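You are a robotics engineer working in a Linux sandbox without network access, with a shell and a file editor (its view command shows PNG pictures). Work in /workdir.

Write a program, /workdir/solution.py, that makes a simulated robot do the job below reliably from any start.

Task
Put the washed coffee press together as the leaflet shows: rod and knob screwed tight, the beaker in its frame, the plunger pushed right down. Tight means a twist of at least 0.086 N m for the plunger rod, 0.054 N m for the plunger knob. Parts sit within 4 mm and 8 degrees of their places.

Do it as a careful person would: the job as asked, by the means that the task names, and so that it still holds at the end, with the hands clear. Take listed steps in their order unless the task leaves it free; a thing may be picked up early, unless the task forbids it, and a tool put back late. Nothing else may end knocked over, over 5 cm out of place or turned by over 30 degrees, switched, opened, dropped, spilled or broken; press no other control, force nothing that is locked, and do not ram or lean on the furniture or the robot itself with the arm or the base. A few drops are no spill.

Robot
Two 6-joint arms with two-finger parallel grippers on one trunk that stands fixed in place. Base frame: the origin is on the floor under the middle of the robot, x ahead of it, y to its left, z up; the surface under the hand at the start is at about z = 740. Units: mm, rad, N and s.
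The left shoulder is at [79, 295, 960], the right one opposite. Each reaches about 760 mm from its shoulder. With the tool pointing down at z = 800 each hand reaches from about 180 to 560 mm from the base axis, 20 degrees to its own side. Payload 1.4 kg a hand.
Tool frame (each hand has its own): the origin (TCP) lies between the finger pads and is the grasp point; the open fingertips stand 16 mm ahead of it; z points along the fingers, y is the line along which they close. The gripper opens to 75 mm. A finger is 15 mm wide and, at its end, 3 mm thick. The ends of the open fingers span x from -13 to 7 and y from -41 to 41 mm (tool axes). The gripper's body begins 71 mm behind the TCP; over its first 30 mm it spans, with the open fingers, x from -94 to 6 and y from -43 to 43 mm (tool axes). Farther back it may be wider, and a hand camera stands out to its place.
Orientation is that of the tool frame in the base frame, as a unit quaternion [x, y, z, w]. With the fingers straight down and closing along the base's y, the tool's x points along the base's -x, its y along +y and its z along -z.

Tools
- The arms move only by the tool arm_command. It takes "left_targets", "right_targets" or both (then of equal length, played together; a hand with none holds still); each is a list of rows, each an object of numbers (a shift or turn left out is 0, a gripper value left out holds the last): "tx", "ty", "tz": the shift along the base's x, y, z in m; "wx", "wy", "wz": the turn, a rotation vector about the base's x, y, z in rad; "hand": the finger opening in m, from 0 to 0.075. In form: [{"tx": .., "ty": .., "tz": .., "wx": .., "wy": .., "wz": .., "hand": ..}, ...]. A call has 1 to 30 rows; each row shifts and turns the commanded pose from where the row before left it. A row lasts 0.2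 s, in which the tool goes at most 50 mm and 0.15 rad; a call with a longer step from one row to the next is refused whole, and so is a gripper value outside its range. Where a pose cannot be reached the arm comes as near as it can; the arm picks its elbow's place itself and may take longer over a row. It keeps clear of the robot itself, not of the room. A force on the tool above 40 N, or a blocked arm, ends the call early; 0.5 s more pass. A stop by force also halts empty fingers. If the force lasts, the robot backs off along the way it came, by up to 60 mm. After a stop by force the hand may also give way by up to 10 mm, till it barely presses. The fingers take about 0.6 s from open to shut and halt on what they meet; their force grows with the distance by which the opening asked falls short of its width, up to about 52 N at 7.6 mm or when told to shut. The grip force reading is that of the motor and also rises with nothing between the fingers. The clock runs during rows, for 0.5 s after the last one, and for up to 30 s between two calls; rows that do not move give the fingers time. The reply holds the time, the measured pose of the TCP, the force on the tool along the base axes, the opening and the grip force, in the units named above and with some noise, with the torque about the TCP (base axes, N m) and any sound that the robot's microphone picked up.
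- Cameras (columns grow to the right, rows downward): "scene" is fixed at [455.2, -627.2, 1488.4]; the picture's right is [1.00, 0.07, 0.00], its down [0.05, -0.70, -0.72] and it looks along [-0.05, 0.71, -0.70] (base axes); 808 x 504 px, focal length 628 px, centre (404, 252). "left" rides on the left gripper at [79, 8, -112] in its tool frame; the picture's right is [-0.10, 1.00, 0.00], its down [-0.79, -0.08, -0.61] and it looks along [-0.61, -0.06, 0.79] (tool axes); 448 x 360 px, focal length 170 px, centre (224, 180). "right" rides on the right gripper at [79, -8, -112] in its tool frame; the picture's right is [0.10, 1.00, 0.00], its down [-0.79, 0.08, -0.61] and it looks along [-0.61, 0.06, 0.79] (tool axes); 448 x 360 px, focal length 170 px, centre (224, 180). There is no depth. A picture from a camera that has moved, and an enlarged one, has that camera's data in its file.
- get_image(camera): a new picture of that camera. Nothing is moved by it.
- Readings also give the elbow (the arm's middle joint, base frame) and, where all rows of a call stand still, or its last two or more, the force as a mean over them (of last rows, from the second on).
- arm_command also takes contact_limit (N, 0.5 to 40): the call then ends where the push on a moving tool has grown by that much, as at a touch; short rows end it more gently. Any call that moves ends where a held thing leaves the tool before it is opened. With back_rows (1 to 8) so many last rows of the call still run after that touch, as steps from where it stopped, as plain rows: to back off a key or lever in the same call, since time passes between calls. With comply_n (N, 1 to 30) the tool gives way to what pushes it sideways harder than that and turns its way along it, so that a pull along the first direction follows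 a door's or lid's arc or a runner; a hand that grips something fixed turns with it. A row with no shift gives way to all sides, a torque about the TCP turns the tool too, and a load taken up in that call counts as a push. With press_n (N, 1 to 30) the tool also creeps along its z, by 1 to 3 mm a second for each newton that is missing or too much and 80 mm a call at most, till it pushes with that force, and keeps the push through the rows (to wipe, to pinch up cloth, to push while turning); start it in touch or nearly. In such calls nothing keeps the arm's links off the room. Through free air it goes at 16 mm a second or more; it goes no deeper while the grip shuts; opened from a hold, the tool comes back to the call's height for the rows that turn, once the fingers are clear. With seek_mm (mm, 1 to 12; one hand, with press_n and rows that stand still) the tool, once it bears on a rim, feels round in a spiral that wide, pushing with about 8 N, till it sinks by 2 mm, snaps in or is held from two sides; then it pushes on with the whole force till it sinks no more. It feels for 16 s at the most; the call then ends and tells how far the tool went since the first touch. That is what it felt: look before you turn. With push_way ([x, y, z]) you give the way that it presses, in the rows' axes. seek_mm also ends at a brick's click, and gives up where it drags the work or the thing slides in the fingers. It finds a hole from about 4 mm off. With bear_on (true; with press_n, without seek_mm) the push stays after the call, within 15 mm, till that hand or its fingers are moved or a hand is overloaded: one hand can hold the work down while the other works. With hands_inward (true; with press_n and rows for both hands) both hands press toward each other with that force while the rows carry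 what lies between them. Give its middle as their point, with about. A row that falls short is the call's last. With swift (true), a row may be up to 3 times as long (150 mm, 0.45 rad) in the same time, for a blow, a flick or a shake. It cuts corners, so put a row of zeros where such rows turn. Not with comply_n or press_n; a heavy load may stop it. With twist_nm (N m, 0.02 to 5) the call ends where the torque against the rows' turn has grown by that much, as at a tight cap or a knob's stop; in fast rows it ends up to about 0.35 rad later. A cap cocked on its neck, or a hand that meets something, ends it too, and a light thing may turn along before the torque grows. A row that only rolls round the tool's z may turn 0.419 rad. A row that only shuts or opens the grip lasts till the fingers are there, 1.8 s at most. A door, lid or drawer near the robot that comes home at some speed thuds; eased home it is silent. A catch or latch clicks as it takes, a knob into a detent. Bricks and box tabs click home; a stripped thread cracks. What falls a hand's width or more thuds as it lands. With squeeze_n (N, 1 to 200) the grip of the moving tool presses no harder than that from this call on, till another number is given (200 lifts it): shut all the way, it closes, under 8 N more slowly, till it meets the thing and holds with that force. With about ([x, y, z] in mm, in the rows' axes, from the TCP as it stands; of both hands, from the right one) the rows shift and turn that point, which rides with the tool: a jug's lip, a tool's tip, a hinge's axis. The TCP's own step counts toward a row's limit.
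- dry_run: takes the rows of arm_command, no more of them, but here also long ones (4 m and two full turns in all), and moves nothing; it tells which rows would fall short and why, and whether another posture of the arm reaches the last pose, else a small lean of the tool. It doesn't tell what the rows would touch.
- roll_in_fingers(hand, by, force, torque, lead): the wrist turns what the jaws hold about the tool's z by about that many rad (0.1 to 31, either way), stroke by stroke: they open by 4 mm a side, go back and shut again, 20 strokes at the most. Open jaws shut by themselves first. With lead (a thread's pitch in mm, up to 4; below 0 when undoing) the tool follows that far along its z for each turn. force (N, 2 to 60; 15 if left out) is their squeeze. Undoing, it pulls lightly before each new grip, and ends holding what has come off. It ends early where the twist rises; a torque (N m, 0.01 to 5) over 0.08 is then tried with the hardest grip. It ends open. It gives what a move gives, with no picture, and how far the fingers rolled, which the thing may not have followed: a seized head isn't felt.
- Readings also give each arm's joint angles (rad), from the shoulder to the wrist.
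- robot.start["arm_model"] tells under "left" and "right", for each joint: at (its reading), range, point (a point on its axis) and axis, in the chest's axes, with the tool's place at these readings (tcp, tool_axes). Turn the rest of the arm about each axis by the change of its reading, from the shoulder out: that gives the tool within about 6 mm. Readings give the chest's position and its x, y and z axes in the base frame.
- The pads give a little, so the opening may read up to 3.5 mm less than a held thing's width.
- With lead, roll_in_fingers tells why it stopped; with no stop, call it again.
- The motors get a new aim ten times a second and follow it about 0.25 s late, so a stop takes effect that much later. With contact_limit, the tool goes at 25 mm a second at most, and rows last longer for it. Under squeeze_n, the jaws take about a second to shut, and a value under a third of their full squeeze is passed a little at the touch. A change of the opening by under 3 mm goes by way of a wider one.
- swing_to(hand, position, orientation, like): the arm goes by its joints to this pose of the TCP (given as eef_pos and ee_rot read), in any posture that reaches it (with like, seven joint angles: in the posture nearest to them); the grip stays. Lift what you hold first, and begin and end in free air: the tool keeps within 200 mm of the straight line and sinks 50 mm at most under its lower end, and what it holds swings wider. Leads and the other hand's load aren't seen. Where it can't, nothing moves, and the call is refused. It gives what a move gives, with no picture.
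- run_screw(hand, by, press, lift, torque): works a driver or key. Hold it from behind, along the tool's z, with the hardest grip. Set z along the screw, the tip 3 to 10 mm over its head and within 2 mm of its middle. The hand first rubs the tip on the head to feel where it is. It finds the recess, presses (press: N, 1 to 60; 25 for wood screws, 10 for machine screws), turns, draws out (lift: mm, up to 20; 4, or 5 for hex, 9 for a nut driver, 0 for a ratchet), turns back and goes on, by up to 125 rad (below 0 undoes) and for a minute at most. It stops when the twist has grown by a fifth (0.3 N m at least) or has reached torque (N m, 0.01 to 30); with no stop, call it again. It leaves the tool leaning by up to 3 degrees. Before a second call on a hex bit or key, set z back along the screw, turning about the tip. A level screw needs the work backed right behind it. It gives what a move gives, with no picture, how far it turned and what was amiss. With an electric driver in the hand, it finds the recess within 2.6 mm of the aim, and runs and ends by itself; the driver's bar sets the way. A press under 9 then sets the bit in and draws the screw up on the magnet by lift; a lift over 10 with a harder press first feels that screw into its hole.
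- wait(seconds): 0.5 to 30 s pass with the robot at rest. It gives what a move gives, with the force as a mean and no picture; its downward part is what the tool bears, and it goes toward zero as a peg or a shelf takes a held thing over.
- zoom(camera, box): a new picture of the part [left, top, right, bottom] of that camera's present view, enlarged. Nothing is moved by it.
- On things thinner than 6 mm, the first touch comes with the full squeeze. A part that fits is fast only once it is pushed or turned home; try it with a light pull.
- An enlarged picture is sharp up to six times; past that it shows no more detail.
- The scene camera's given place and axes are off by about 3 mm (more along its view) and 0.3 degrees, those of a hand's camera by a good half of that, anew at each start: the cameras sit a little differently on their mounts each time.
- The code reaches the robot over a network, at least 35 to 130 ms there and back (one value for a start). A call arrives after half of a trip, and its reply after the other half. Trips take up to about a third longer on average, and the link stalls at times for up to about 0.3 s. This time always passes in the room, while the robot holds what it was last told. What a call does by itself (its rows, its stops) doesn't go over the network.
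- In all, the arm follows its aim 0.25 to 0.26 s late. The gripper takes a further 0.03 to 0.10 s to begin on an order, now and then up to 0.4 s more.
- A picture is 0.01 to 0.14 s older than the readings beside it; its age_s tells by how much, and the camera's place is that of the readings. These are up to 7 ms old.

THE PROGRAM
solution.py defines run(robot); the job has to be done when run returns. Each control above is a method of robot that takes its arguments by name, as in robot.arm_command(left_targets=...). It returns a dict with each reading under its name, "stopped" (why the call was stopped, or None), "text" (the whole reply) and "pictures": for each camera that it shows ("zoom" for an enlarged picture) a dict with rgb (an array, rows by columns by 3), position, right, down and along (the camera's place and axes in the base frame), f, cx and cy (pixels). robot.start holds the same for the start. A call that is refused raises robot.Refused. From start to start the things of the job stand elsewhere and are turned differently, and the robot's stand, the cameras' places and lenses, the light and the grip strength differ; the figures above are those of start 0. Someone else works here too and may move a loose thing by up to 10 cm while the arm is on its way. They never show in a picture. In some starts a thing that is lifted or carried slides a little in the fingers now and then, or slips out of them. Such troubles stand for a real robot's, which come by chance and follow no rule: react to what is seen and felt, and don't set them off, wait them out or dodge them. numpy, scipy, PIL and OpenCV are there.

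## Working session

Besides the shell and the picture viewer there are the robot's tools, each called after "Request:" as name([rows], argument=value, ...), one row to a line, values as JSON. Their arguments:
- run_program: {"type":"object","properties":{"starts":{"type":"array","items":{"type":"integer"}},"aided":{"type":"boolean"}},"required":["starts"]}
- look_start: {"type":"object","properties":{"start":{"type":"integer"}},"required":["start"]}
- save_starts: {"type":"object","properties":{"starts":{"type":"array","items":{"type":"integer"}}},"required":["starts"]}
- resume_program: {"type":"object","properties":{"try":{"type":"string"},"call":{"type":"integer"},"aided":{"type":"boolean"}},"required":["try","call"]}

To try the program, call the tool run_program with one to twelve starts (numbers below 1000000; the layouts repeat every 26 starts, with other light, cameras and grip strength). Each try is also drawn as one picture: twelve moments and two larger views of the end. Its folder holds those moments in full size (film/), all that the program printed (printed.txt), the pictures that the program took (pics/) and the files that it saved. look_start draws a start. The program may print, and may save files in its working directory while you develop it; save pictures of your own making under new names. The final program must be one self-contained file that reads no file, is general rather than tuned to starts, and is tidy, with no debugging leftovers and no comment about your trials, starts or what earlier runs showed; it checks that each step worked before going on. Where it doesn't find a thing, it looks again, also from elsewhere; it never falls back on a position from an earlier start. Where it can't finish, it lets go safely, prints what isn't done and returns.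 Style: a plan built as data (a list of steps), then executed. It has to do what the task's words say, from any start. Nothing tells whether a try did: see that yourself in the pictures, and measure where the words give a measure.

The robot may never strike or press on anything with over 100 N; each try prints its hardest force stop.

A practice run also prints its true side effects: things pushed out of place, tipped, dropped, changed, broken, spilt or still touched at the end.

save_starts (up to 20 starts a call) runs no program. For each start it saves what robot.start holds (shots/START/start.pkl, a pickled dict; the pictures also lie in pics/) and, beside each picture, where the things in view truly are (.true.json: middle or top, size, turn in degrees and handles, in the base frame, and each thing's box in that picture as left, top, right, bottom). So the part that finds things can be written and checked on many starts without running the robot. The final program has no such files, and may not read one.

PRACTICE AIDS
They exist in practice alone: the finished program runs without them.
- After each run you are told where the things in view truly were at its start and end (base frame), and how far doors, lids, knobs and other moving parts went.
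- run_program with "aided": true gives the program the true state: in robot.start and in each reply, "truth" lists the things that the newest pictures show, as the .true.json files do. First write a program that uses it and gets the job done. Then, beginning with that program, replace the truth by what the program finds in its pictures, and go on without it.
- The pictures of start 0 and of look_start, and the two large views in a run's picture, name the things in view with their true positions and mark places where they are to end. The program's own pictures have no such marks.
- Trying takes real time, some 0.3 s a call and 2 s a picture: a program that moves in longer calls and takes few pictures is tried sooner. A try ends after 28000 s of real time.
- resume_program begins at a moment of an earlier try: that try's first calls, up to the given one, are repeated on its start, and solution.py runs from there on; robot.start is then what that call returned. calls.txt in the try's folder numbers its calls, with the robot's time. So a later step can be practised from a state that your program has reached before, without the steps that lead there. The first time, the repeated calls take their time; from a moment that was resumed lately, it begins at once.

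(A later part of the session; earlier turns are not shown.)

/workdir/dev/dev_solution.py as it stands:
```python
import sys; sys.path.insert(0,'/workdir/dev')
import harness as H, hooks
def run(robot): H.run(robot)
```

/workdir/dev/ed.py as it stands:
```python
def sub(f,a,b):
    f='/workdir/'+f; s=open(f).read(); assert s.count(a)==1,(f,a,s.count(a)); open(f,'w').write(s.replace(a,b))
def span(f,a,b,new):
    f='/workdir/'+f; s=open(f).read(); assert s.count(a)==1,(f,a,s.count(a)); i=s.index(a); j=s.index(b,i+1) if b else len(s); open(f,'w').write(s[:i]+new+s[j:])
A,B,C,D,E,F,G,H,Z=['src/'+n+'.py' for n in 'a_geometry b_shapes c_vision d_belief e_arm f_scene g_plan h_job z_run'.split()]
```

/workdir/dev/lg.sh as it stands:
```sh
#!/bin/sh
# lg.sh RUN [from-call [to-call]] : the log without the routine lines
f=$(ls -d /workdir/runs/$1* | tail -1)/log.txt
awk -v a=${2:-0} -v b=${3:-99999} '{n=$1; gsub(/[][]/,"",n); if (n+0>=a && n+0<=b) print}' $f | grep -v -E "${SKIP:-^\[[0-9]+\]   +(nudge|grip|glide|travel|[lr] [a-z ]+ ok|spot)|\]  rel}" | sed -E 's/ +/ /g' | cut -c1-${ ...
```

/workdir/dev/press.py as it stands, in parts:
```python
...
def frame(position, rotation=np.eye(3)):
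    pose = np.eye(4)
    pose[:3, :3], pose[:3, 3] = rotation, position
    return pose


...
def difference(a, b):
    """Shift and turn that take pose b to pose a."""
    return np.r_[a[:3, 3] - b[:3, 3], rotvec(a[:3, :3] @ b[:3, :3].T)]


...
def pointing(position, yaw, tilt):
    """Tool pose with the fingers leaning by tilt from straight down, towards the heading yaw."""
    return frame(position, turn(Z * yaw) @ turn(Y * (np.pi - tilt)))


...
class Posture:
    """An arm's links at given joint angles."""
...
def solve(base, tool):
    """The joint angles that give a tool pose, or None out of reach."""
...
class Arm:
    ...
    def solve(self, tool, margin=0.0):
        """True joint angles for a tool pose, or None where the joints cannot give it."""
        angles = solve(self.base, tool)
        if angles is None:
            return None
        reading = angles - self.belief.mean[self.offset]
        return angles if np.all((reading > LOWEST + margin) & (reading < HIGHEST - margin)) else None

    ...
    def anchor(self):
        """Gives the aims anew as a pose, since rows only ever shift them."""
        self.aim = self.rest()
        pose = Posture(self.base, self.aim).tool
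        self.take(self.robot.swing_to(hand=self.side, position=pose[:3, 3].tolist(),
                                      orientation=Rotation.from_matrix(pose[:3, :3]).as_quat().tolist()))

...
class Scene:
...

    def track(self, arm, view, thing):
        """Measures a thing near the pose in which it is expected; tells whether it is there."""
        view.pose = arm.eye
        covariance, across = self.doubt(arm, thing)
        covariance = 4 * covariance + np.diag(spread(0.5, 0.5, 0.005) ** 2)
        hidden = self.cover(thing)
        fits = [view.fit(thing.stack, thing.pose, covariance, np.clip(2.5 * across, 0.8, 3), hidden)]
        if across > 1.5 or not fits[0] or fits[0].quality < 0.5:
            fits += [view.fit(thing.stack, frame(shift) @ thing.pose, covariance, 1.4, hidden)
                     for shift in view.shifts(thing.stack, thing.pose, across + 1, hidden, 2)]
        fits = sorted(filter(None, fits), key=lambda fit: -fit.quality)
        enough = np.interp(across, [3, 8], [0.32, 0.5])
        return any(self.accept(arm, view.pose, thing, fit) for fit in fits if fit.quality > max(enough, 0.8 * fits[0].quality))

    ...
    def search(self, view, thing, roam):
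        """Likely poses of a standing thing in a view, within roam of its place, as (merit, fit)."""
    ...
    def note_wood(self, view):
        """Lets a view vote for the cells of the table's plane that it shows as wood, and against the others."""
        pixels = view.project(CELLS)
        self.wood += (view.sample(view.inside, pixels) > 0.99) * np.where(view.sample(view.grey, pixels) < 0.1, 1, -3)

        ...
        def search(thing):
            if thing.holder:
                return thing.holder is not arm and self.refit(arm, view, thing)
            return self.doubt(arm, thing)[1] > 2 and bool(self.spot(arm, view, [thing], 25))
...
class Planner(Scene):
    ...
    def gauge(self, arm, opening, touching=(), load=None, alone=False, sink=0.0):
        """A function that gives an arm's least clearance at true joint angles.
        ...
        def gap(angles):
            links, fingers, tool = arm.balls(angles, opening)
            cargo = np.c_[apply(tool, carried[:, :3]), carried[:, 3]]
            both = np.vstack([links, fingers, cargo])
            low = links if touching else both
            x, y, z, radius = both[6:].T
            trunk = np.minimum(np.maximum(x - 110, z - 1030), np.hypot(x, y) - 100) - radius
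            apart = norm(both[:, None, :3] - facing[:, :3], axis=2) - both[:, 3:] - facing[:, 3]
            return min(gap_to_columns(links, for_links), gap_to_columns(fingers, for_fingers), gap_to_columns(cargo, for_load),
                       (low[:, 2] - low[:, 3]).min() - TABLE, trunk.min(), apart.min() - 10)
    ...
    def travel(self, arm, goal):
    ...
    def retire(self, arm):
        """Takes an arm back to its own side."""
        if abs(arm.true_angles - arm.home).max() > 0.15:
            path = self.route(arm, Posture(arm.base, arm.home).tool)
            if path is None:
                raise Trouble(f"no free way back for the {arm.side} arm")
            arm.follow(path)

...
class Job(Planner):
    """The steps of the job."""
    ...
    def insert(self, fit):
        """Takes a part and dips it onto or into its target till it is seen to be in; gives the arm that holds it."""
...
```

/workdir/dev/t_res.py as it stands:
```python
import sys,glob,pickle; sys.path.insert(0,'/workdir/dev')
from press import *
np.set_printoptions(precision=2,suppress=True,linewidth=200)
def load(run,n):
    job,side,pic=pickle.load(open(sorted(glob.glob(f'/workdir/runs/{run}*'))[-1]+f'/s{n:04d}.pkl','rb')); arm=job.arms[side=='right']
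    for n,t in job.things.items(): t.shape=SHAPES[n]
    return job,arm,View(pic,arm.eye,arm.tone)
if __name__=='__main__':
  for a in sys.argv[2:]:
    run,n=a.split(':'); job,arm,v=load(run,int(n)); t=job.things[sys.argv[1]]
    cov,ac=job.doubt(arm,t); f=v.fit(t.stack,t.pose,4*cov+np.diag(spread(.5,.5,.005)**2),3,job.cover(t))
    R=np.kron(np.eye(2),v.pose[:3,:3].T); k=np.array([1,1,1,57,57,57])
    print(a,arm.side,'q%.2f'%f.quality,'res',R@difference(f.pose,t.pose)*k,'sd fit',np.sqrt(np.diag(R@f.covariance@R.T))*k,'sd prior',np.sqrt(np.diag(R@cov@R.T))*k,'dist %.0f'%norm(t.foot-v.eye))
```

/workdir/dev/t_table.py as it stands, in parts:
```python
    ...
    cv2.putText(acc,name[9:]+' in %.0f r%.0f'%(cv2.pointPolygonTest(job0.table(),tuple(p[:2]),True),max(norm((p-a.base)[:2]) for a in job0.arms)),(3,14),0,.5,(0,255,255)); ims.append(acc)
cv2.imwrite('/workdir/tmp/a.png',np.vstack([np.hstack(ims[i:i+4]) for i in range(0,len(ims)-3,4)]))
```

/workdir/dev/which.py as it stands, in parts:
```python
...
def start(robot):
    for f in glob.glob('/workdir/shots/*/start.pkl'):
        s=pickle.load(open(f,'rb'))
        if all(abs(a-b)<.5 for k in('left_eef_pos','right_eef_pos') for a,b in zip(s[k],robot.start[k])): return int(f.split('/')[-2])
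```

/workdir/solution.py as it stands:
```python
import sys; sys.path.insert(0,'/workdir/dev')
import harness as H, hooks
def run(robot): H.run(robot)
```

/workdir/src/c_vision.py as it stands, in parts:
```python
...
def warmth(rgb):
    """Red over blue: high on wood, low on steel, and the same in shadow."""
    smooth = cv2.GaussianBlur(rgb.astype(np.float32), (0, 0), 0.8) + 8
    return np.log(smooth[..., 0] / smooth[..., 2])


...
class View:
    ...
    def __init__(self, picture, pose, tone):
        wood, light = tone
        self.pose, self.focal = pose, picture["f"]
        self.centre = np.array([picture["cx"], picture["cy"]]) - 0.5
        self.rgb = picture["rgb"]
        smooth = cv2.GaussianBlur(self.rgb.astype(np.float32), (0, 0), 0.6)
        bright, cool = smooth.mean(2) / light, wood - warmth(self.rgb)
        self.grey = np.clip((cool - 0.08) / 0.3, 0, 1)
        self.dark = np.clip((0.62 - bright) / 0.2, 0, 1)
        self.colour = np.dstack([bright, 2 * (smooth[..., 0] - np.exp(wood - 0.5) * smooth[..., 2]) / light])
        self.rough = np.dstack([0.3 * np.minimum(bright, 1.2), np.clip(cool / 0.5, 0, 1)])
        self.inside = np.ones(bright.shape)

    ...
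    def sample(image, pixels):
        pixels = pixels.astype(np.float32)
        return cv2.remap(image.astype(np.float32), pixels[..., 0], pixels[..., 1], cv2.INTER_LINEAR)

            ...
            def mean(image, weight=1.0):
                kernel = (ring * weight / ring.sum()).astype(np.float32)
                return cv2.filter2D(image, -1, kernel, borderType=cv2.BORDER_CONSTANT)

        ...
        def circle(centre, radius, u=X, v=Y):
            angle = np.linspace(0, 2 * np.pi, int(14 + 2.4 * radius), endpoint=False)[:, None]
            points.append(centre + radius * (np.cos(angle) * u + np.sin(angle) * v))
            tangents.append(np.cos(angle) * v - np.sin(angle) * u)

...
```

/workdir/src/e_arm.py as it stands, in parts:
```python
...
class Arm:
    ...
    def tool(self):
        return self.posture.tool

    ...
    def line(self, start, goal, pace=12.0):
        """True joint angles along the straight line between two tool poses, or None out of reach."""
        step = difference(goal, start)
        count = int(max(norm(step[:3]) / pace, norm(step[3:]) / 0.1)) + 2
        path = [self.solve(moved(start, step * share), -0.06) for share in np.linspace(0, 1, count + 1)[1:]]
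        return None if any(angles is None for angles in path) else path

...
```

```bash
cd /workdir; cat > dev/t_stuck.py <<'E'
from t_res import *
for run,ns in (('035_start82',(406,416,423)),):
    for n in ns:
        job,arm,v=load(run,n)
        for a in job.arms: print(n,a.side,'angles',a.angles,'aim',a.aim,'tool',a.tool[:3,3],'z',a.tool[:3,2], 'held',a.held and a.held.name)
E
cd dev; python3 t_stuck.py; cd ..; SKIP='nudge|spot' dev/lg.sh 033_start2 318 345 | head -50;  python3 - <<'E'
import pickle
s=pickle.load(open('/workdir/shots/0/start.pkl','rb'))
import json
print(json.dumps(s['arm_model'],default=lambda x:x.tolist())[:2500])
E
```

```text
406 left angles [-0.2  -0.53  2.52  0.51 -0.45 -0.58] aim [-0.21 -0.54  2.51  0.52 -0.45 -0.58] tool [296.08 307.44 927.06] z [ 0.57  0.32 -0.76] held knob
406 right angles [ 0.83  0.47  1.44  0.32 -0.83 -0.51] aim [ 0.83  0.47  1.43  0.32 -0.83 -0.51] tool [ 320.32  170.62 1014.63] z [-0.21  0.88 -0.42] held None
416 left angles [-0.08 -0.62  2.63  0.39 -0.2  -0.25] aim [-0.08 -0.62  2.63  0.39 -0.2  -0.25] tool [289.02 308.18 910.52] z [ 0.63  0.14 -0.77] held knob
416 right angles [-0.03 -0.28  1.87  1.23 -0.01 -0.  ] aim [-0.03 -0.29  1.87  1.22 -0.01 -0.  ] tool [ 289.37 -299.56 1030.62] z [ 0.35  0.   -0.94] held None
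423 left angles [-0.08 -0.62  2.64  0.39 -0.2  -0.25] aim [-0.08 -0.62  2.64  0.39 -0.2  -0.25] tool [288.7  308.53 910.36] z [ 0.63  0.14 -0.77] held knob
423 right angles [-0.03 -0.28  1.87  1.23 -0.01 -0.  ] aim [-0.03 -0.29  1.87  1.22 -0.01 -0.  ] tool [ 289.42 -299.49 1030.62] z [ 0.35  0.   -0.94] held None
[318] glide r miss [-0.7 -0.1 -1.5 -0.2 0.1 -0.3]
[319] r knob ok q0.64 n90 s1.0 sd1.4 [-0. -0. 0.]
[320] glide r miss [ 0.2 0.1 -0.5 0. 0. -0. ]
[321] grip r 0 -> 25.3
[322] glide r miss [ 2. 1.2 4.6 0.3 -0.5 0. ]
[324] travel r [ 269.5 -116.6 945.8] miss [-2. -0.5 1. -0.2 0.1 -0.2]
[325] r knob ok q0.79 n63 s0.5 sd1.7 [ 0.4 0.3 -0.3]
[325] r cross ok q0.59 n285 s0.6 sd2.0 [0.1 0.3 0. ]
[327] TEXT left hand out of reach, approached as far as the arm can: row 5 (row 5: the arm would meet the robot's body; short by 19.0 mm and 0.035 rad)
[327] TROUBLE something is in the way of the left arm ['_run_code', '<module>', 'start_thread', 'present', 'post', 'travel', 'follow']
[327] RECOVER
[329] grip l 41.8 -> 41.5
[331] glide r miss [ 0.9 0.8 0.9 0.4 -0.4 -0.1]
[332] glide r miss [ 0.8 1.2 -0.3 0.3 -0.4 0. ]
[333] glide r miss [-0.2 0.1 -0. 0.2 -0.2 0. ]
[335] TEXT left hand out of reach, approached as far as the arm can: row 2 (row 2: joint 4 at its end (1 is at the shoulder); short by 19.0 mm and 0.017 rad)
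[335] TROUBLE something is in the way of the left arm ['_run_code', '<module>', 'recover', 'seek', 'travel', 'follow']
[336] r knob ok q0.75 n63 s0.2 sd0.2 [ 0.1 -0. -0.1]
[336] r cross NO q0.16 n250 s-1.0 sd4.2 
[337] r knob ok q0.76 n63 s0.2 sd0.1 [ 0.1 -0. -0.1]
[337] r cross NO q0.18 n255 s-1.0 sd6.3 
[337] hangs False [ 22.1 -185.7 270.9]
[338] TEXT left hand out of reach, approached as far as the arm can: row 1 (row 1: joint 4 at its end (1 is at the shoulder); short by 31.0 mm and 0.052 rad)
[339] TROUBLE something is in the way of the left arm ['_run_module_as_main', '_run_code', '<module>', 'start_thread', 'present', 'retire', 'follow']
[339] RECOVER
[340] TEXT left hand out of reach, approached as far as the arm can: row 2 (row 2: joint 4 at its end (1 is at the shoulder); short by 34.0 mm and 0.035 rad)
[341] grip l 59.5 -> 59.9
[343] glide r miss [-1.1 -0.7 2.1 0. -0.6 -0.1]
[344] glide r miss [-1. -0.1 2.3 -0. -0.6 -0. ]
[345] glide r miss [-1.9 0. 2.3 0. -0.6 0. ]
{"left": {"at": [0.25237, 0.19199, 0.0, 1.5399, 1.40255, 1.57935, 0.24208], "range": [[-2.58309, 3.01942], [-1.53589, 2.05949], [0.0, 0.0], [0.03491, 3.05433], [-1.53589, 1.53589], [0.03491, 3.10669], [-2.05949, 2.05949]], "point": [[60.0, 300.0, -40.9], [79.4, 295.0, 0.0], [79.4, 295.0, 0.0], [128.2, 282.4, 259.1], [371.6, 219.6, 279.1], [410.4, 209.7, 205.3], [372.5, 219.8, 169.8]], "axis": [[0.0, 0.0, -1.0], [0.2496, 0.9683, 0.0], [0.0, 0.0, 0.0], [0.2496, 0.9683, 0.0], [0.2496, 0.9683, 0.0], [0.9683, -0.2496, 0.0072], [-0.0091, -0.0065, 0.9999]], "slides": [false, false, false, false, false, false, false], "tcp": [329.7, 221.1, 38.4], "tool_axes": [[-0.9999, 0.0102, -0.009], [0.0102, 0.9999, 0.0066], [0.0091, 0.0065, -0.9999]]}, "right": {"at": [0.54856, 0.27786, 0.0, 1.43204, 1.42611, 1.57603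, 0.5325], "range": [[-2.58309, 3.01942], [-1.53589, 2.05949], [0.0, 0.0], [0.03491, 3.05433], [-1.53589, 1.53589], [0.03491, 3.10669], [-2.05949, 2.05949]], "point": [[60.0, -300.0, -40.9], [77.1, -289.5, 0.0], [77.1, -289.5, 0.0], [138.8, -251.8, 253.9], [353.0, -120.9, 279.3], [387.0, -100.1, 205.5], [353.6, -120.8, 170.0]], "axis": [[0.0, 0.0, 1.0], [-0.5215, 0.8533, 0.0], [0.0, 0.0, 0.0], [-0.5215, 0.8533, 0.0], [-0.5215, 0.8533, 0.0], [-0.8533, -0.5215, -0.0055], [0.0074, -0.0016, -1.0]], "slides": [false, false, false, false, false, false, false], "tcp": [310.6, -121.7, 38.7], "tool_axes": [[-0.9998, -0.016, -0.0074], [-0.016, 0.9999, -0.0017], [0.0074, -0.0016, -1.0]]}}
```

View /workdir/runs/035_start82/film.png

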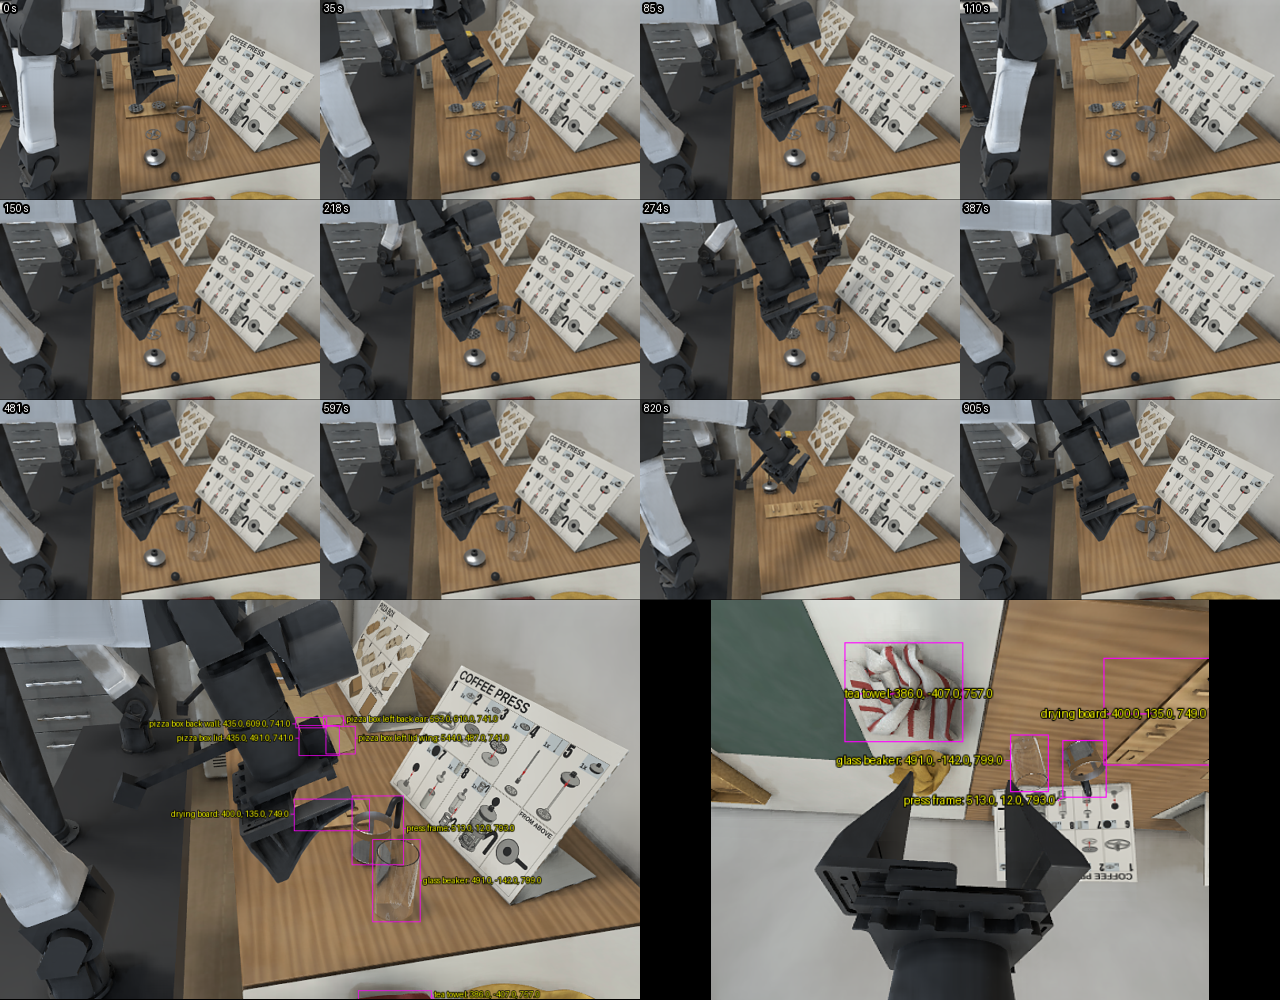

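```bash
cd /workdir; cat > dev/x_body.py <<'E'
import sys; sys.path.insert(0,'/workdir/dev')
from press import *
import pickle,re
def run(robot):
    job=Job(robot); rng=np.random.default_rng(1); out=[]
    for a in job.arms: job.retire(a); a.anchor()
    for n in range(520):
        arm=job.arms[n%8==7]; gap=job.gauge(arm,75,alone=True)
        while True:
            p=np.array([rng.uniform(120,380),rng.uniform(-200,480)*arm.outward,rng.uniform(790,1130)])
            q=arm.solve(pointing(p,np.arctan2(*(p-arm.base)[1::-1])+rng.uniform(-1.5,1.5),rng.uniform(0,1.3)),0.05)
            if q is None or gap(q)>10: continue
            p0=np.array([rng.uniform(380,480),p[1],p[2]])
            q0=arm.solve(frame(p0,Posture(arm.base,q).tool[:3,:3]),0.05)
            if q0 is not None and gap(q0)>30: break
        path=np.vstack([np.linspace(arm.aim,q0,7)[1:],np.linspace(q0,q,25)[1:]])
        rows,last=[],Posture(arm.base,arm.aim).tool
        for b in path:
            pose=Posture(arm.base,b).tool; step=difference(pose,last)/[1000,1000,1000,1,1,1]; last=pose
            rows.append(dict(zip(("tx","ty","tz","wx","wy","wz"),step.tolist())))
        try: t=robot.dry_run(**{arm.side+'_targets':rows})['text']
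        except robot.Refused as e: t='REFUSED '+str(e)
        out.append((arm.side,path,t))
        if n<4: print(t[:600])
    pickle.dump(out,open('body.pkl','wb'))
E
cp dev/x_body.py solution.py
```

```text
(no output)
```

Request:
run_program(starts=[0])

```text
start 0: the program ran to its end; ended at 63 s after 524 calls; force stops 0; side effects: none; picture: runs/036_start0/film.png
truly, at the start (base frame, mm): cross plate middle [410.0, -49.0, 749.0], turned -40.0 degrees; mesh disc middle [283.0, 26.0, 759.0], turned -48.0 degrees; spring plate middle [354.0, 90.0, 760.0], turned -48.0 degrees; press lid middle [450.0, -192.0, 759.0], turned 143.0 degrees; glass beaker middle [654.0, 23.0, 799.0], turned 171.0 degrees; press frame middle [494.0, 72.0, 793.0], turned 39.0 degrees; plunger rod middle [413.0, 143.0, 822.0], turned -138.0 degrees; plunger knob middle [494.0, -112.0, 752.0], turned 78.0 degrees; drying board middle [343.0, 80.0, 749.0], turned -48.0 degrees; leaflet middle [549.0, 326.0, 873.0], turned -49.0 degrees; pizza box lid flap middle [182.0, 292.0, 741.0], turned to 0.0 degrees (shut 90.0, open 0.0); pizza box left lid wing middle [181.0, 447.0, 741.0], turned to 0.0 degrees (shut 90.0, open 0.0); pizza box lid middle [101.0, 372.0, 741.0], turned to 0.0 degrees (shut 90.0, open 0.0)
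truly, at the end (base frame, mm): cross plate middle [410.0, -49.0, 749.0], turned -40.0 degrees; mesh disc middle [283.0, 26.0, 759.0], turned -48.0 degrees; spring plate middle [354.0, 90.0, 760.0], turned -48.0 degrees; press lid middle [450.0, -192.0, 759.0], turned 143.0 degrees; glass beaker middle [654.0, 23.0, 799.0], turned 171.0 degrees; press frame middle [494.0, 72.0, 793.0], turned 39.0 degrees; plunger rod middle [413.0, 143.0, 822.0], turned -138.0 degrees; plunger knob middle [494.0, -112.0, 752.0], turned 78.0 degrees; pizza box lid flap middle [182.0, 292.0, 741.0], turned to 0.0 degrees (shut 90.0, open 0.0); leaflet middle [549.0, 326.0, 873.0], turned -49.0 degrees; pizza box left lid wing middle [181.0, 447.0, 741.0], turned to 0.0 degrees (shut 90.0, open 0.0); pizza box lid middle [101.0, 372.0, 741.0], turned to 0.0 degrees (shut 90.0, open 0.0); drying board middle [343.0, 80.0, 749.0], turned -48.0 degrees
truly, parts that move: pizza box lid flap turns from 90 (shut) to 0 (open) degrees: 0 at the start, 0 to 0 on the way, 0 at the end; pizza box left lid wing turns from 90 (shut) to 0 (open) degrees: 0 at the start, 0 to 0 on the way, 0 at the end; pizza box lid turns from 90 (shut) to 0 (open) degrees: 0 at the start, 0 to 0 on the way, 0 at the end
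every row is in reach
left hand would fall short: row 24, 25, 26, 27, 28, 29, 30 (row 24: the arm would meet the robot's body; short by 7.0 mm and 0.0 rad; no clear posture reaches the last pose from here)
every row is in reach
every row is in reach
```

```bash
cd /workdir; cp dev/dev_solution.py solution.py; cat > dev/t_body.py <<'E'
from t_res import *
import re,collections
out=pickle.load(open('/workdir/runs/036_start0/body.pkl','rb'))
job,_,_=load('035_start82',4)
c=collections.Counter(); free=[]; hit=[]
for side,path,t in out:
    arm=job.arms[side=='right']
    m=re.search(r'row (\d+)[^(]*\(row \d+: ([^;]*);',t)
    k=int(m[1])-1 if m else 30; why=m[2] if m else t[:30]; c[why]+=1
    def balls(q):
        l,f,_=arm.balls(q,75); b=np.vstack([l,f]); b[:,1]*=arm.outward; return b
    free+=[balls(q) for q in path[6:k]]
    if 'body' in why: hit.append((balls(path[k]),path[k],k))
print(c)
free=np.array(free); H=np.array([h[0] for h in hit])
def old(b):
    x,y,z,r=np.moveaxis(b[...,6:,:],-1,0); return (np.minimum(np.maximum(x-110,z-1030),np.hypot(x,y)-100)-r)
g=old(H); print('hit gap pct',np.percentile(g.min(1),[0,10,25,50,75,90,100])); print('free gap pct',np.percentile(old(free).min(1),[0,1,5,10,25]))
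for i in np.argsort(-g.min(1))[:40]:
    j=g[i].argmin()+6; print('%.0f'%g[i].min(),hit[i][2],'ball',j,H[i,j],'q',hit[i][1])
pickle.dump((free,H),open('/workdir/tmp/body.pkl','wb'))
E
cd dev; python3 t_body.py
```

```text
Counter({'every row is in reach': 356, "the arm would meet the robot's body": 164})
hit gap pct [-120.65  -68.17  -41.62   -1.2    26.83   34.82   47.15]
free gap pct [-144.53  -82.44  -39.63  -19.29   15.5 ]
47 23 ball 30 [ 175.15 -149.32  858.91   18.  ] q [-1.19  0.62  1.89 -0.13  0.16  0.16]
42 22 ball 16 [176.92 116.57 864.52  25.  ] q [-1.05  0.29  2.33 -0.01  0.06  0.1 ]
42 22 ball 32 [169.67 -76.36 881.94  18.  ] q [-1.08  0.4   2.13  0.2   0.21  0.46]
41 20 ball 6 [ 188.6   -88.33 1014.58   38.  ] q [ 1.25  0.75  1.65 -0.    0.01  0.01]
38 18 ball 16 [173.41 114.57 855.85  25.  ] q [-0.75  0.05  2.56  0.13 -0.66 -0.98]
38 20 ball 16 [ 173.04 -116.39  830.86   25.  ] q [-1.17  0.81  1.53  0.41 -0.65 -0.97]
37 23 ball 6 [184.91  20.34 970.16  38.  ] q [ 1.15  0.59  2.21 -0.61 -0.16 -0.12]
37 22 ball 22 [164.72 -35.42 873.67  18.  ] q [ 1.14  0.54  1.8   0.71 -0.02 -0.24]
37 17 ball 16 [171.55 -78.36 820.49  25.  ] q [-1.19  0.64  1.82  0.38 -0.93 -1.2 ]
37 23 ball 16 [171.51 -62.34 828.01  25.  ] q [-1.15  0.6   1.85  0.55 -0.88 -1.39]
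36 19 ball 16 [170.59  58.52 871.07  25.  ] q [-0.92  0.15  2.33  0.5  -0.78 -1.35]
36 15 ball 16 [170.58 -34.08 852.49  25.  ] q [-1.13  0.46  2.02  0.13 -0.74 -0.85]
36 19 ball 16 [ 170.57 -165.    814.76   25.  ] q [-1.29  0.89  1.37  0.45 -1.03 -1.09]
35 22 ball 32 [ 163.42 -101.04  889.67   18.  ] q [-1.03  0.61  2.04 -0.14  0.76  0.76]
35 21 ball 32 [ 163.23 -146.37  924.22   18.  ] q [-1.13  0.5   2.13 -0.4   0.41  0.31]
35 16 ball 16 [170.11 107.96 853.17  25.  ] q [-0.86  0.18  2.49 -0.12 -0.39 -0.51]
35 15 ball 6 [ 182.84  121.45 1064.69   38.  ] q [-0.97  0.01  2.49  0.31 -1.   -1.18]
35 21 ball 16 [169.78 -99.9  844.43  25.  ] q [-1.23  0.66  1.74  0.01 -0.66 -0.6 ]
34 23 ball 16 [169.06  64.19 835.53  25.  ] q [-1.06  0.34  2.38 -0.35 -0.24 -0.24]
34 24 ball 6 [ 181.82  -83.73 1030.09   38.  ] q [-1.26  0.69  1.68  0.02  0.02  0.02]
33 21 ball 6 [181.28  34.54 984.99  38.  ] q [-1.14  0.5   2.27 -0.46  0.2   0.19]
33 24 ball 16 [168.02 -77.82 857.97  25.  ] q [ 1.23  0.59  1.82 -0.08  0.48  0.42]
33 23 ball 32 [160.9   32.95 882.65  18.  ] q [-0.87  0.2   2.44  0.18  0.44  0.92]
32 23 ball 32 [ 160.44 -113.65  876.74   18.  ] q [-1.16  0.66  1.63  0.71  0.13  0.74]
32 19 ball 6 [ 180.04   -0.96 1039.09   38.  ] q [-1.19  0.43  2.07  0.15 -1.02 -1.02]
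32 17 ball 16 [166.87  32.13 848.4   25.  ] q [-1.07  0.35  2.27 -0.17 -0.44 -0.48]
31 17 ball 6 [179.49 -52.58 987.12  38.  ] q [ 1.24  0.7   1.87 -0.04  0.97  0.88]
31 13 ball 16 [166.36 -59.41 852.54  25.  ] q [-1.11  0.62  1.79  0.34 -0.54 -0.9 ]
31 17 ball 16 [ 166.1  -139.13  840.32   25.  ] q [-1.19  0.86  1.39  0.65 -0.68 -1.19]
31 22 ball 16 [166.06  -9.   819.67  25.  ] q [-1.1   0.48  2.16 -0.   -0.72 -0.88]
31 21 ball 16 [166.   -46.66 841.04  25.  ] q [-1.22  0.62  1.88 -0.13 -0.22 -0.22]
29 19 ball 6 [177.24  60.13 997.57  38.  ] q [ 1.12  0.4   2.37 -0.51 -0.14 -0.12]
29 25 ball 32 [157.12  35.52 882.15  18.  ] q [-0.92  0.29  2.24  0.48  0.36  1.21]
29 15 ball 16 [163.86  37.23 797.95  25.  ] q [-1.08  0.43  2.43 -0.42 -0.69 -0.66]
29 22 ball 30 [156.81   2.82 902.04  18.  ] q [-1.1   0.24  2.11  0.48  0.12  0.37]
29 16 ball 16 [163.79 -18.27 867.48  25.  ] q [-1.11  0.39  2.05  0.25 -0.72 -0.94]
28 17 ball 6 [ 176.29  -31.38 1024.01   38.  ] q [-1.23  0.55  1.96 -0.3  -0.44 -0.32]
28 16 ball 16 [163.16 -80.93 806.38  25.  ] q [-1.23  0.7   1.87 -0.18 -0.6  -0.55]
28 24 ball 16 [163.12 432.   871.35  25.  ] q [0.66 0.13 2.53 0.07 0.18 0.4 ]
28 25 ball 6 [ 175.55 -103.88 1014.65   38.  ] q [-1.29  0.78  1.59  0.57 -1.18 -1.35]
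```

```bash
cd /workdir; cat > dev/t_body2.py <<'E'
from t_res import *
from scipy.spatial import cKDTree
free,H=pickle.load(open('/workdir/tmp/body.pkl','rb'))
F=free.reshape(-1,4)
S=2; sl=[(780,850),(850,900),(900,950),(950,1000),(1000,1060),(1060,1120),(1120,1200),(1200,1300)]
ims=[]
for lo,hi in sl:
    im=np.zeros((500,170,3),np.uint8); z=(lo+hi)/2
    P=lambda x,y:(int((x+40)/S),int((500-y)/S))
    for x,y,zz,r in F[abs(F[:,2]-z)<F[:,3]]:
        if x<330: cv2.circle(im,P(x,y),int(np.sqrt(r*r-(zz-z)**2)/S),(120,120,120),-1)
    fr=im[...,0]>0
    h=np.zeros(im.shape[:2],np.uint8)
    for x,y,zz,r in H.reshape(-1,4):
        if abs(zz-z)<r and x<330: cv2.circle(h,P(x,y),int(np.sqrt(r*r-(zz-z)**2)/S),255,-1)
    im[(h>0)&~fr]=(0,0,255)
    for x in (0,100,200): cv2.line(im,P(x,500),P(x,-500),(0,90,0))
    for y in (-300,0,300): cv2.line(im,P(-40,y),P(300,y),(0,90,0))
    cv2.putText(im,str(z),(0,12),0,.45,(255,255,0)); ims.append(im)
cv2.imwrite('/workdir/tmp/a.png',np.hstack(ims))
E
cd dev; python3 t_body2.py
```

```text
(no output)
```

View /workdir/tmp/a.png

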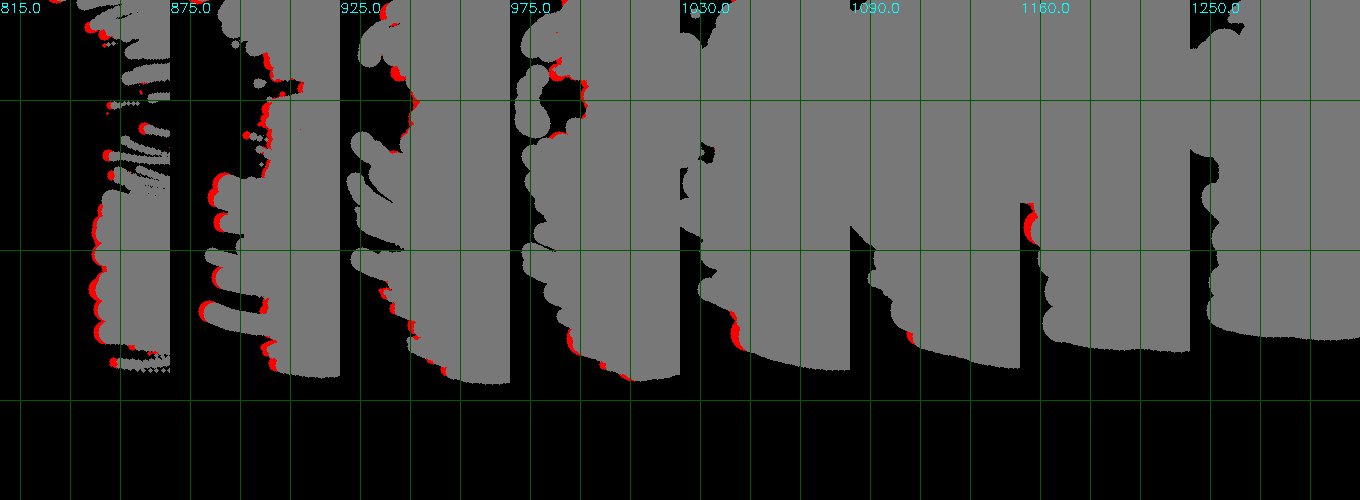

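```bash
cd /workdir; cat > dev/t_body3.py <<'E'
from t_res import *
free,H=pickle.load(open('/workdir/tmp/body.pkl','rb'))
def g(b,a,h,a2,h2):
    x,y,z,r=np.moveaxis(b[...,6:,:],-1,0)
    return (np.minimum(np.minimum(np.maximum(x-a,z-h),np.maximum(x-a2,z-h2)),np.hypot(x,y)-100)-r).min(-1)
for p in [(110,900,110,1030),(150,900,130,1010),(160,900,130,1010),(160,880,130,1010),(160,860,130,1010),(160,880,125,1030),(165,890,135,1000),(150,1000,150,1000),(155,900,130,1030)]:
    print(p,'hit',np.percentile(g(H,*p),[50,90,97,100]),'free blocked %.3f'%(g(free,*p)<0).mean())
p=(160,880,130,1010); G=g(H,*p)
for i in np.argsort(-G)[:8]:
    b=H[i]; print('%.0f'%G[i]); print(b[np.argsort(b[6:,0]-b[6:,3])[:3]+6].ravel())
E
cd dev; python3 t_body3.py
```

```text
(110, 900, 110, 1030) hit [-1.2  34.82 38.08 47.15] free blocked 0.174
(150, 900, 130, 1010) hit [-21.05  -3.88   1.7    8.49] free blocked 0.241
(160, 900, 130, 1010) hit [-25.84 -13.46  -7.47   0.38] free blocked 0.255
(160, 880, 130, 1010) hit [-22.86 -12.96  -7.47   0.38] free blocked 0.242
(160, 860, 130, 1010) hit [-22.12  -9.62  -3.6    0.38] free blocked 0.234
(160, 880, 125, 1030) hit [-23.01 -12.96  -6.32  -1.51] free blocked 0.251
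(165, 890, 135, 1000) hit [-27.56 -17.19  -9.44  10.38] free blocked 0.253
(150, 1000, 150, 1000) hit [-29.42  -4.48  -1.35  10.03] free blocked 0.278
(155, 900, 130, 1030) hit [-24.3   -8.83  -3.3    3.49] free blocked 0.272
0
[  58.02  313.36 1035.38   25.     76.3   310.07 1208.06   38.     70.72  318.15 1058.96   14.  ]
-2
[ 184.91   20.34  970.16   38.    176.49 -118.18  840.78   18.    180.21 -135.27  866.37   18.  ]
-3
[ 175.15 -149.32  858.91   18.    197.04  -39.29 1012.34   38.    178.62 -171.23  880.56   18.  ]
-4
[ 188.6   -88.33 1014.58   38.    174.36 -202.5   859.01   18.    182.88  -74.32  842.43   25.  ]
-6
[177.24  60.13 997.57  38.   172.03 -69.57 858.39  18.   177.1  -88.27 882.59  18.  ]
-8
[  76.43  190.85 1027.35   25.     97.01  203.74 1039.6    14.    119.98  218.12 1047.27   14.  ]
-8
[ 176.92  116.57  864.52   25.    193.09   66.49 1029.42   38.    176.71  -12.62  855.09   18.  ]
-8
[169.67 -76.36 881.94  18.   170.06 -50.28 869.25  18.   170.47 -22.41 855.69  18.  ]
```

```bash
cd /workdir; cp -r src src_old7; cat > dev/x_arms.py <<'E'
import sys; sys.path.insert(0,'/workdir/dev')
from press import *
import pickle,re
def run(robot):
    job=Job(robot); rng=np.random.default_rng(1); out=[]
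    for a in job.arms: job.retire(a); a.anchor()
    arm,other=job.arms
    for pose in (None,pointing([380,-60,960],0.3,0.5),pointing([330,-120,950],1.2,1.0),pointing([450,-150,980],0.9,0.3)):
        if pose is not None: job.travel(other,pose)
        facing=np.vstack(other.balls(other.angles,75)[:2])
        def apart(q):
            both=np.vstack(arm.balls(q,75)[:2]); return (norm(both[:,None,:3]-facing[:,:3],axis=2)-both[:,3:]-facing[:,3]).min()
        for n in range(70):
            for _ in range(20000):
                p=np.array([rng.uniform(250,560),rng.uniform(-300,100),rng.uniform(790,1130)])
                q=arm.solve(pointing(p,np.arctan2(*(p-arm.base)[1::-1])+rng.uniform(-1.5,1.5),rng.uniform(0,1.3)),0.05)
                if q is None or apart(q)>-10: continue
                q0=arm.solve(frame(p+[0,130,0],Posture(arm.base,q).tool[:3,:3]),0.05)
                if q0 is not None and apart(q0)>50: break
            else: continue
            path=np.vstack([np.linspace(arm.aim,q0,7)[1:],np.linspace(q0,q,25)[1:]])
            rows,last=[],Posture(arm.base,arm.aim).tool
            for b in path:
                pose=Posture(arm.base,b).tool; step=difference(pose,last)/[1000,1000,1000,1,1,1]; last=pose
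                rows.append(dict(zip(("tx","ty","tz","wx","wy","wz"),step.tolist())))
            try: t=robot.dry_run(**{arm.side+'_targets':rows})['text']
            except robot.Refused as e: t='REFUSED '+str(e)
            m=re.search(r'row (\d+)[^(]*\(row \d+: ([^;]*);',t)
            if m and 'other' in m[2]: out.append((apart(path[int(m[1])-1]),path[int(m[1])-1],other.angles))
    print(len(out),np.percentile([o[0] for o in out],[0,10,25,50,75,90,97,100]))
    pickle.dump(out,open('arms.pkl','wb'))
E
cp dev/x_arms.py solution.py
```

```text
(no output)
```

Request:
run_program(starts=[0])

```text
start 0: the program ran to its end; ended at 60 s after 290 calls; force stops 0; side effects: none; picture: runs/037_start0/film.png
truly, at the start (base frame, mm): cross plate middle [410.0, -49.0, 749.0], turned -40.0 degrees; mesh disc middle [283.0, 26.0, 759.0], turned -48.0 degrees; spring plate middle [354.0, 90.0, 760.0], turned -48.0 degrees; press lid middle [450.0, -192.0, 759.0], turned 143.0 degrees; glass beaker middle [654.0, 23.0, 799.0], turned 171.0 degrees; press frame middle [494.0, 72.0, 793.0], turned 39.0 degrees; plunger rod middle [413.0, 143.0, 822.0], turned -138.0 degrees; plunger knob middle [494.0, -112.0, 752.0], turned 78.0 degrees; drying board middle [343.0, 80.0, 749.0], turned -48.0 degrees; leaflet middle [549.0, 326.0, 873.0], turned -49.0 degrees; pizza box lid flap middle [182.0, 292.0, 741.0], turned to 0.0 degrees (shut 90.0, open 0.0); pizza box left lid wing middle [181.0, 447.0, 741.0], turned to 0.0 degrees (shut 90.0, open 0.0); pizza box lid middle [101.0, 372.0, 741.0], turned to 0.0 degrees (shut 90.0, open 0.0)
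truly, at the end (base frame, mm): cross plate middle [410.0, -49.0, 749.0], turned -40.0 degrees; mesh disc middle [283.0, 26.0, 759.0], turned -48.0 degrees; spring plate middle [354.0, 90.0, 760.0], turned -48.0 degrees; press lid middle [450.0, -192.0, 759.0], turned 143.0 degrees; glass beaker middle [654.0, 23.0, 799.0], turned 171.0 degrees; press frame middle [494.0, 72.0, 793.0], turned 39.0 degrees; plunger rod middle [413.0, 143.0, 822.0], turned -138.0 degrees; plunger knob middle [494.0, -112.0, 752.0], turned 78.0 degrees; pizza box lid flap middle [182.0, 292.0, 741.0], turned to 0.0 degrees (shut 90.0, open 0.0); leaflet middle [549.0, 326.0, 873.0], turned -49.0 degrees; pizza box left lid wing middle [181.0, 447.0, 741.0], turned to 0.0 degrees (shut 90.0, open 0.0); drying board middle [343.0, 80.0, 749.0], turned -48.0 degrees; pizza box lid middle [101.0, 372.0, 741.0], turned to 0.0 degrees (shut 90.0, open 0.0); tea towel middle [702.0, -297.0, 757.0]
truly, parts that move: pizza box lid flap turns from 90 (shut) to 0 (open) degrees: 0 at the start, 0 to 0 on the way, 0 at the end; pizza box left lid wing turns from 90 (shut) to 0 (open) degrees: 0 at the start, 0 to 0 on the way, 0 at the end; pizza box lid turns from 90 (shut) to 0 (open) degrees: 0 at the start, 0 to 0 on the way, 0 at the end
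166 [-42.59005643 -20.3016593  -16.8435896  -12.78026639  -7.56798312
  -1.74426191   7.20658245  18.01237359]
```

```bash
cd /workdir; cp dev/dev_solution.py solution.py; cd dev; python3 - <<'E'
from ed import *
sub(G,"trunk = np.minimum(np.maximum(x - 110, z - 1030), np.hypot(x, y) - 100) - radius",
      "trunk = np.min([np.maximum(x - 157, z - 880), np.maximum(x - 125, z - 1030), np.hypot(x, y) - 100], 0) - radius")
sub(C,"""        bright, cool = smooth.mean(2) / light, wood - warmth(self.rgb)
        self.grey = np.clip((cool - 0.08) / 0.3, 0, 1)
""","""        bright, self.cool = smooth.mean(2) / light, wood - warmth(self.rgb)
        self.grey = np.clip((self.cool - 0.08) / 0.3, 0, 1)
""")
sub(C,"np.clip(cool / 0.5, 0, 1)","np.clip(self.cool / 0.5, 0, 1)")
sub(F,"np.where(view.sample(view.grey, pixels) < 0.1, 1, -3)","np.where(view.sample(view.cool, pixels) < 0.07, 1, -3)")
sub(F,"def track(self, arm, view, thing):","def track(self, arm, view, thing, least=0.32):")
sub(F,"[0.32, 0.5])","[least, least + 0.18])")
E
cat t_hang.py; grep -h -B8 "hangs" ../runs/03[345]*/log.txt | grep -E "cross.*(ok|NO)|hangs" | cut -c1-80 | grep -B1 hangs | grep -v "^--" | paste - - | awk '{print $4,$5,$6,$7,$8,$(NF-4),$(NF-3),$(NF-2),$(NF-1),$NF}' | sort -k2 | head -60
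```

```text
from t_res import *
import re,os
for run in sorted(glob.glob('/workdir/runs/03[345]_start*')):
    name=os.path.basename(run); line=name
    for n,r in re.findall(r'\[(\d+)\] hangs (\w+)',open(run+'/log.txt').read())[:2]:
        job,arm,v=load(name,int(n)); b=job.things['cross plate']; job.track(arm,v,arm.held); v.pose=arm.eye
        cov=4*job.doubt(arm,b)[0]+np.diag(spread(.5,.5,.005)**2); hid=job.cover(b); line+=f' | {arm.held.name} {r}'
        for up in (0,22,-22):
            p=frame(Z*up)@b.pose
            fs=[v.fit(b.stack,p,cov,3,hid)]+[v.fit(b.stack,frame(s)@p,cov,1.4,hid) for s in v.shifts(b.stack,p,3,hid,2)]
            f=max(filter(None,fs),key=lambda f:f.quality); line+='  %.2f(%3.0f)'%(f.quality,(f.pose-b.pose)[2,3])
    print(line)
NO q0.12 n248 s-1.0 sd6.3 False [ 24.7 -185.2 271.2]
NO q0.13 n233 s-1.0 sd6.3 False [ -8.5 -9.3 259.4]
NO q0.18 n255 s-1.0 sd6.3 False [ 22.1 -185.7 270.9]
NO q0.19 n256 s-1.0 sd6.3 False [ 25.1 -184.2 269.8]
NO q0.21 n242 s-1.0 sd6.3 False [ 25.3 -185.4 270.2]
NO q0.32 n347 s-1.0 sd2.7 hangs False [-5.1 3.1 36.8]
ok q0.33 n346 s1.5 sd1.3 hangs True [-0.3 0.3 12.4]
ok q0.34 n347 s0.8 sd1.3 hangs True [-0.5 0.4 12.6]
ok q0.41 n342 s1.0 sd1.3 True [ 0.6 0.5 12.3]
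ok q0.42 n338 s0.8 sd1.3 True [ 0.7 0.2 12.8]
ok q0.44 n341 s1.5 sd1.3 [ 0.4 -0.1 12. ]
ok q0.45 n340 s0.3 sd1.3 hangs True [-0. 0.1 12.7]
ok q0.47 n342 s0.9 sd1.3 True [ 0.4 0.3 12.2]
ok q0.47 n342 s0.9 sd1.3 [ 0.2 0.1 12. ]
ok q0.47 n348 s0.8 sd1.3 hangs True [-0.4 0.3 12.2]
ok q0.48 n255 s1.2 sd4.2 True [ 1. -0.1 152.2]
ok q0.48 n344 s0.5 sd1.3 True [ 0.1 0. 12.6]
ok q0.49 n339 s0.7 sd1.3 True [ 0.2 0.1 12.3]
ok q0.49 n342 s0.7 sd1.3 True [ 0.1 0.3 12.2]
ok q0.49 n342 s1.0 sd1.3 True [ 0.7 0. 12.2]
ok q0.50 n342 s0.7 sd1.3 True [ 0.6 -0.6 12.8]
ok q0.52 n342 s0.9 sd1.3 True [ 0.7 0.2 12.5]
ok q0.52 n346 s1.3 sd1.3 hangs True [-0. 1. 11.9]
ok q0.53 n348 s0.6 sd1.3 True [ 0.3 -0.4 12.9]
ok q0.54 n251 s1.4 sd4.2 True [ 0.9 3.2 151.5]
ok q0.54 n339 s0.6 sd1.3 True [ 0.5 -0. 12.5]
ok q0.54 n341 s0.6 sd1.3 True [ 0.7 0.3 12.8]
ok q0.54 n341 s1.0 sd1.3 True [ 0.7 0.4 12.4]
ok q0.55 n230 s1.9 sd3.9 True [ -0.8 1.6 150.8]
ok q0.55 n249 s0.8 sd4.2 True [ 0.6 0.3 151.9]
ok q0.55 n257 s1.2 sd4.2 True [ 1. -1.4 151.7]
ok q0.55 n344 s0.8 sd1.3 True [ 0.8 -0.5 12.9]
ok q0.55 n345 s0.7 sd1.3 True [ 0.1 0.2 12.3]
ok q0.56 n230 s1.7 sd3.8 True [ -2. 1.3 151.6]
ok q0.56 n242 s1.0 sd4.2 True [ 3. 1.8 151.9]
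ok q0.56 n254 s0.8 sd4.2 True [ 2.1 -0.1 151.7]
ok q0.57 n230 s1.6 sd3.8 True [ -1.7 1.5 151.4]
ok q0.57 n230 s1.8 sd3.7 True [ -1.9 1.2 151.6]
ok q0.57 n243 s1.1 sd4.2 True [ 0.3 -0.4 151.5]
ok q0.57 n244 s1.0 sd4.2 True [ 0.2 0.8 151.8]
ok q0.57 n286 s1.2 sd3.9 True [ -0.6 -0. 151.2]
ok q0.57 n325 s0.6 sd1.3 True [ 0.8 0. 12.8]
ok q0.57 n341 s0.8 sd1.3 hangs True [-0.3 -0.5 12.4]
ok q0.58 n241 s0.8 sd4.2 True [ 2.7 2.1 151.8]
ok q0.58 n246 s0.8 sd4.2 True [ 1.8 -0.1 151.8]
ok q0.58 n247 s1.2 sd4.1 True [ -0.2 -0.6 151.4]
ok q0.58 n252 s0.8 sd4.2 True [ 0.5 -0.8 151.8]
ok q0.59 n243 s0.9 sd4.1 True [ 2.2 0. 151.9]
ok q0.59 n244 s0.9 sd4.2 True [ 1.3 -0.2 152.1]
ok q0.59 n254 s0.7 sd4.2 [ 1.5 -0.6 152. ]
ok q0.60 n242 s0.7 sd4.2 True [ 2.3 -1.2 151.8]
ok q0.60 n243 s0.9 sd4.3 True [ 2.8 1.9 151.8]
ok q0.60 n250 s0.8 sd4.1 True [ 1.7 1.5 151.7]
ok q0.61 n271 s0.9 sd4.0 True [ 1.7 0.3 151.6]
ok q0.62 n245 s0.8 sd4.2 True [ 2.9 1. 151.7]
ok q0.64 n244 s1.0 sd4.2 [ -0.6 1. 152. ]
```

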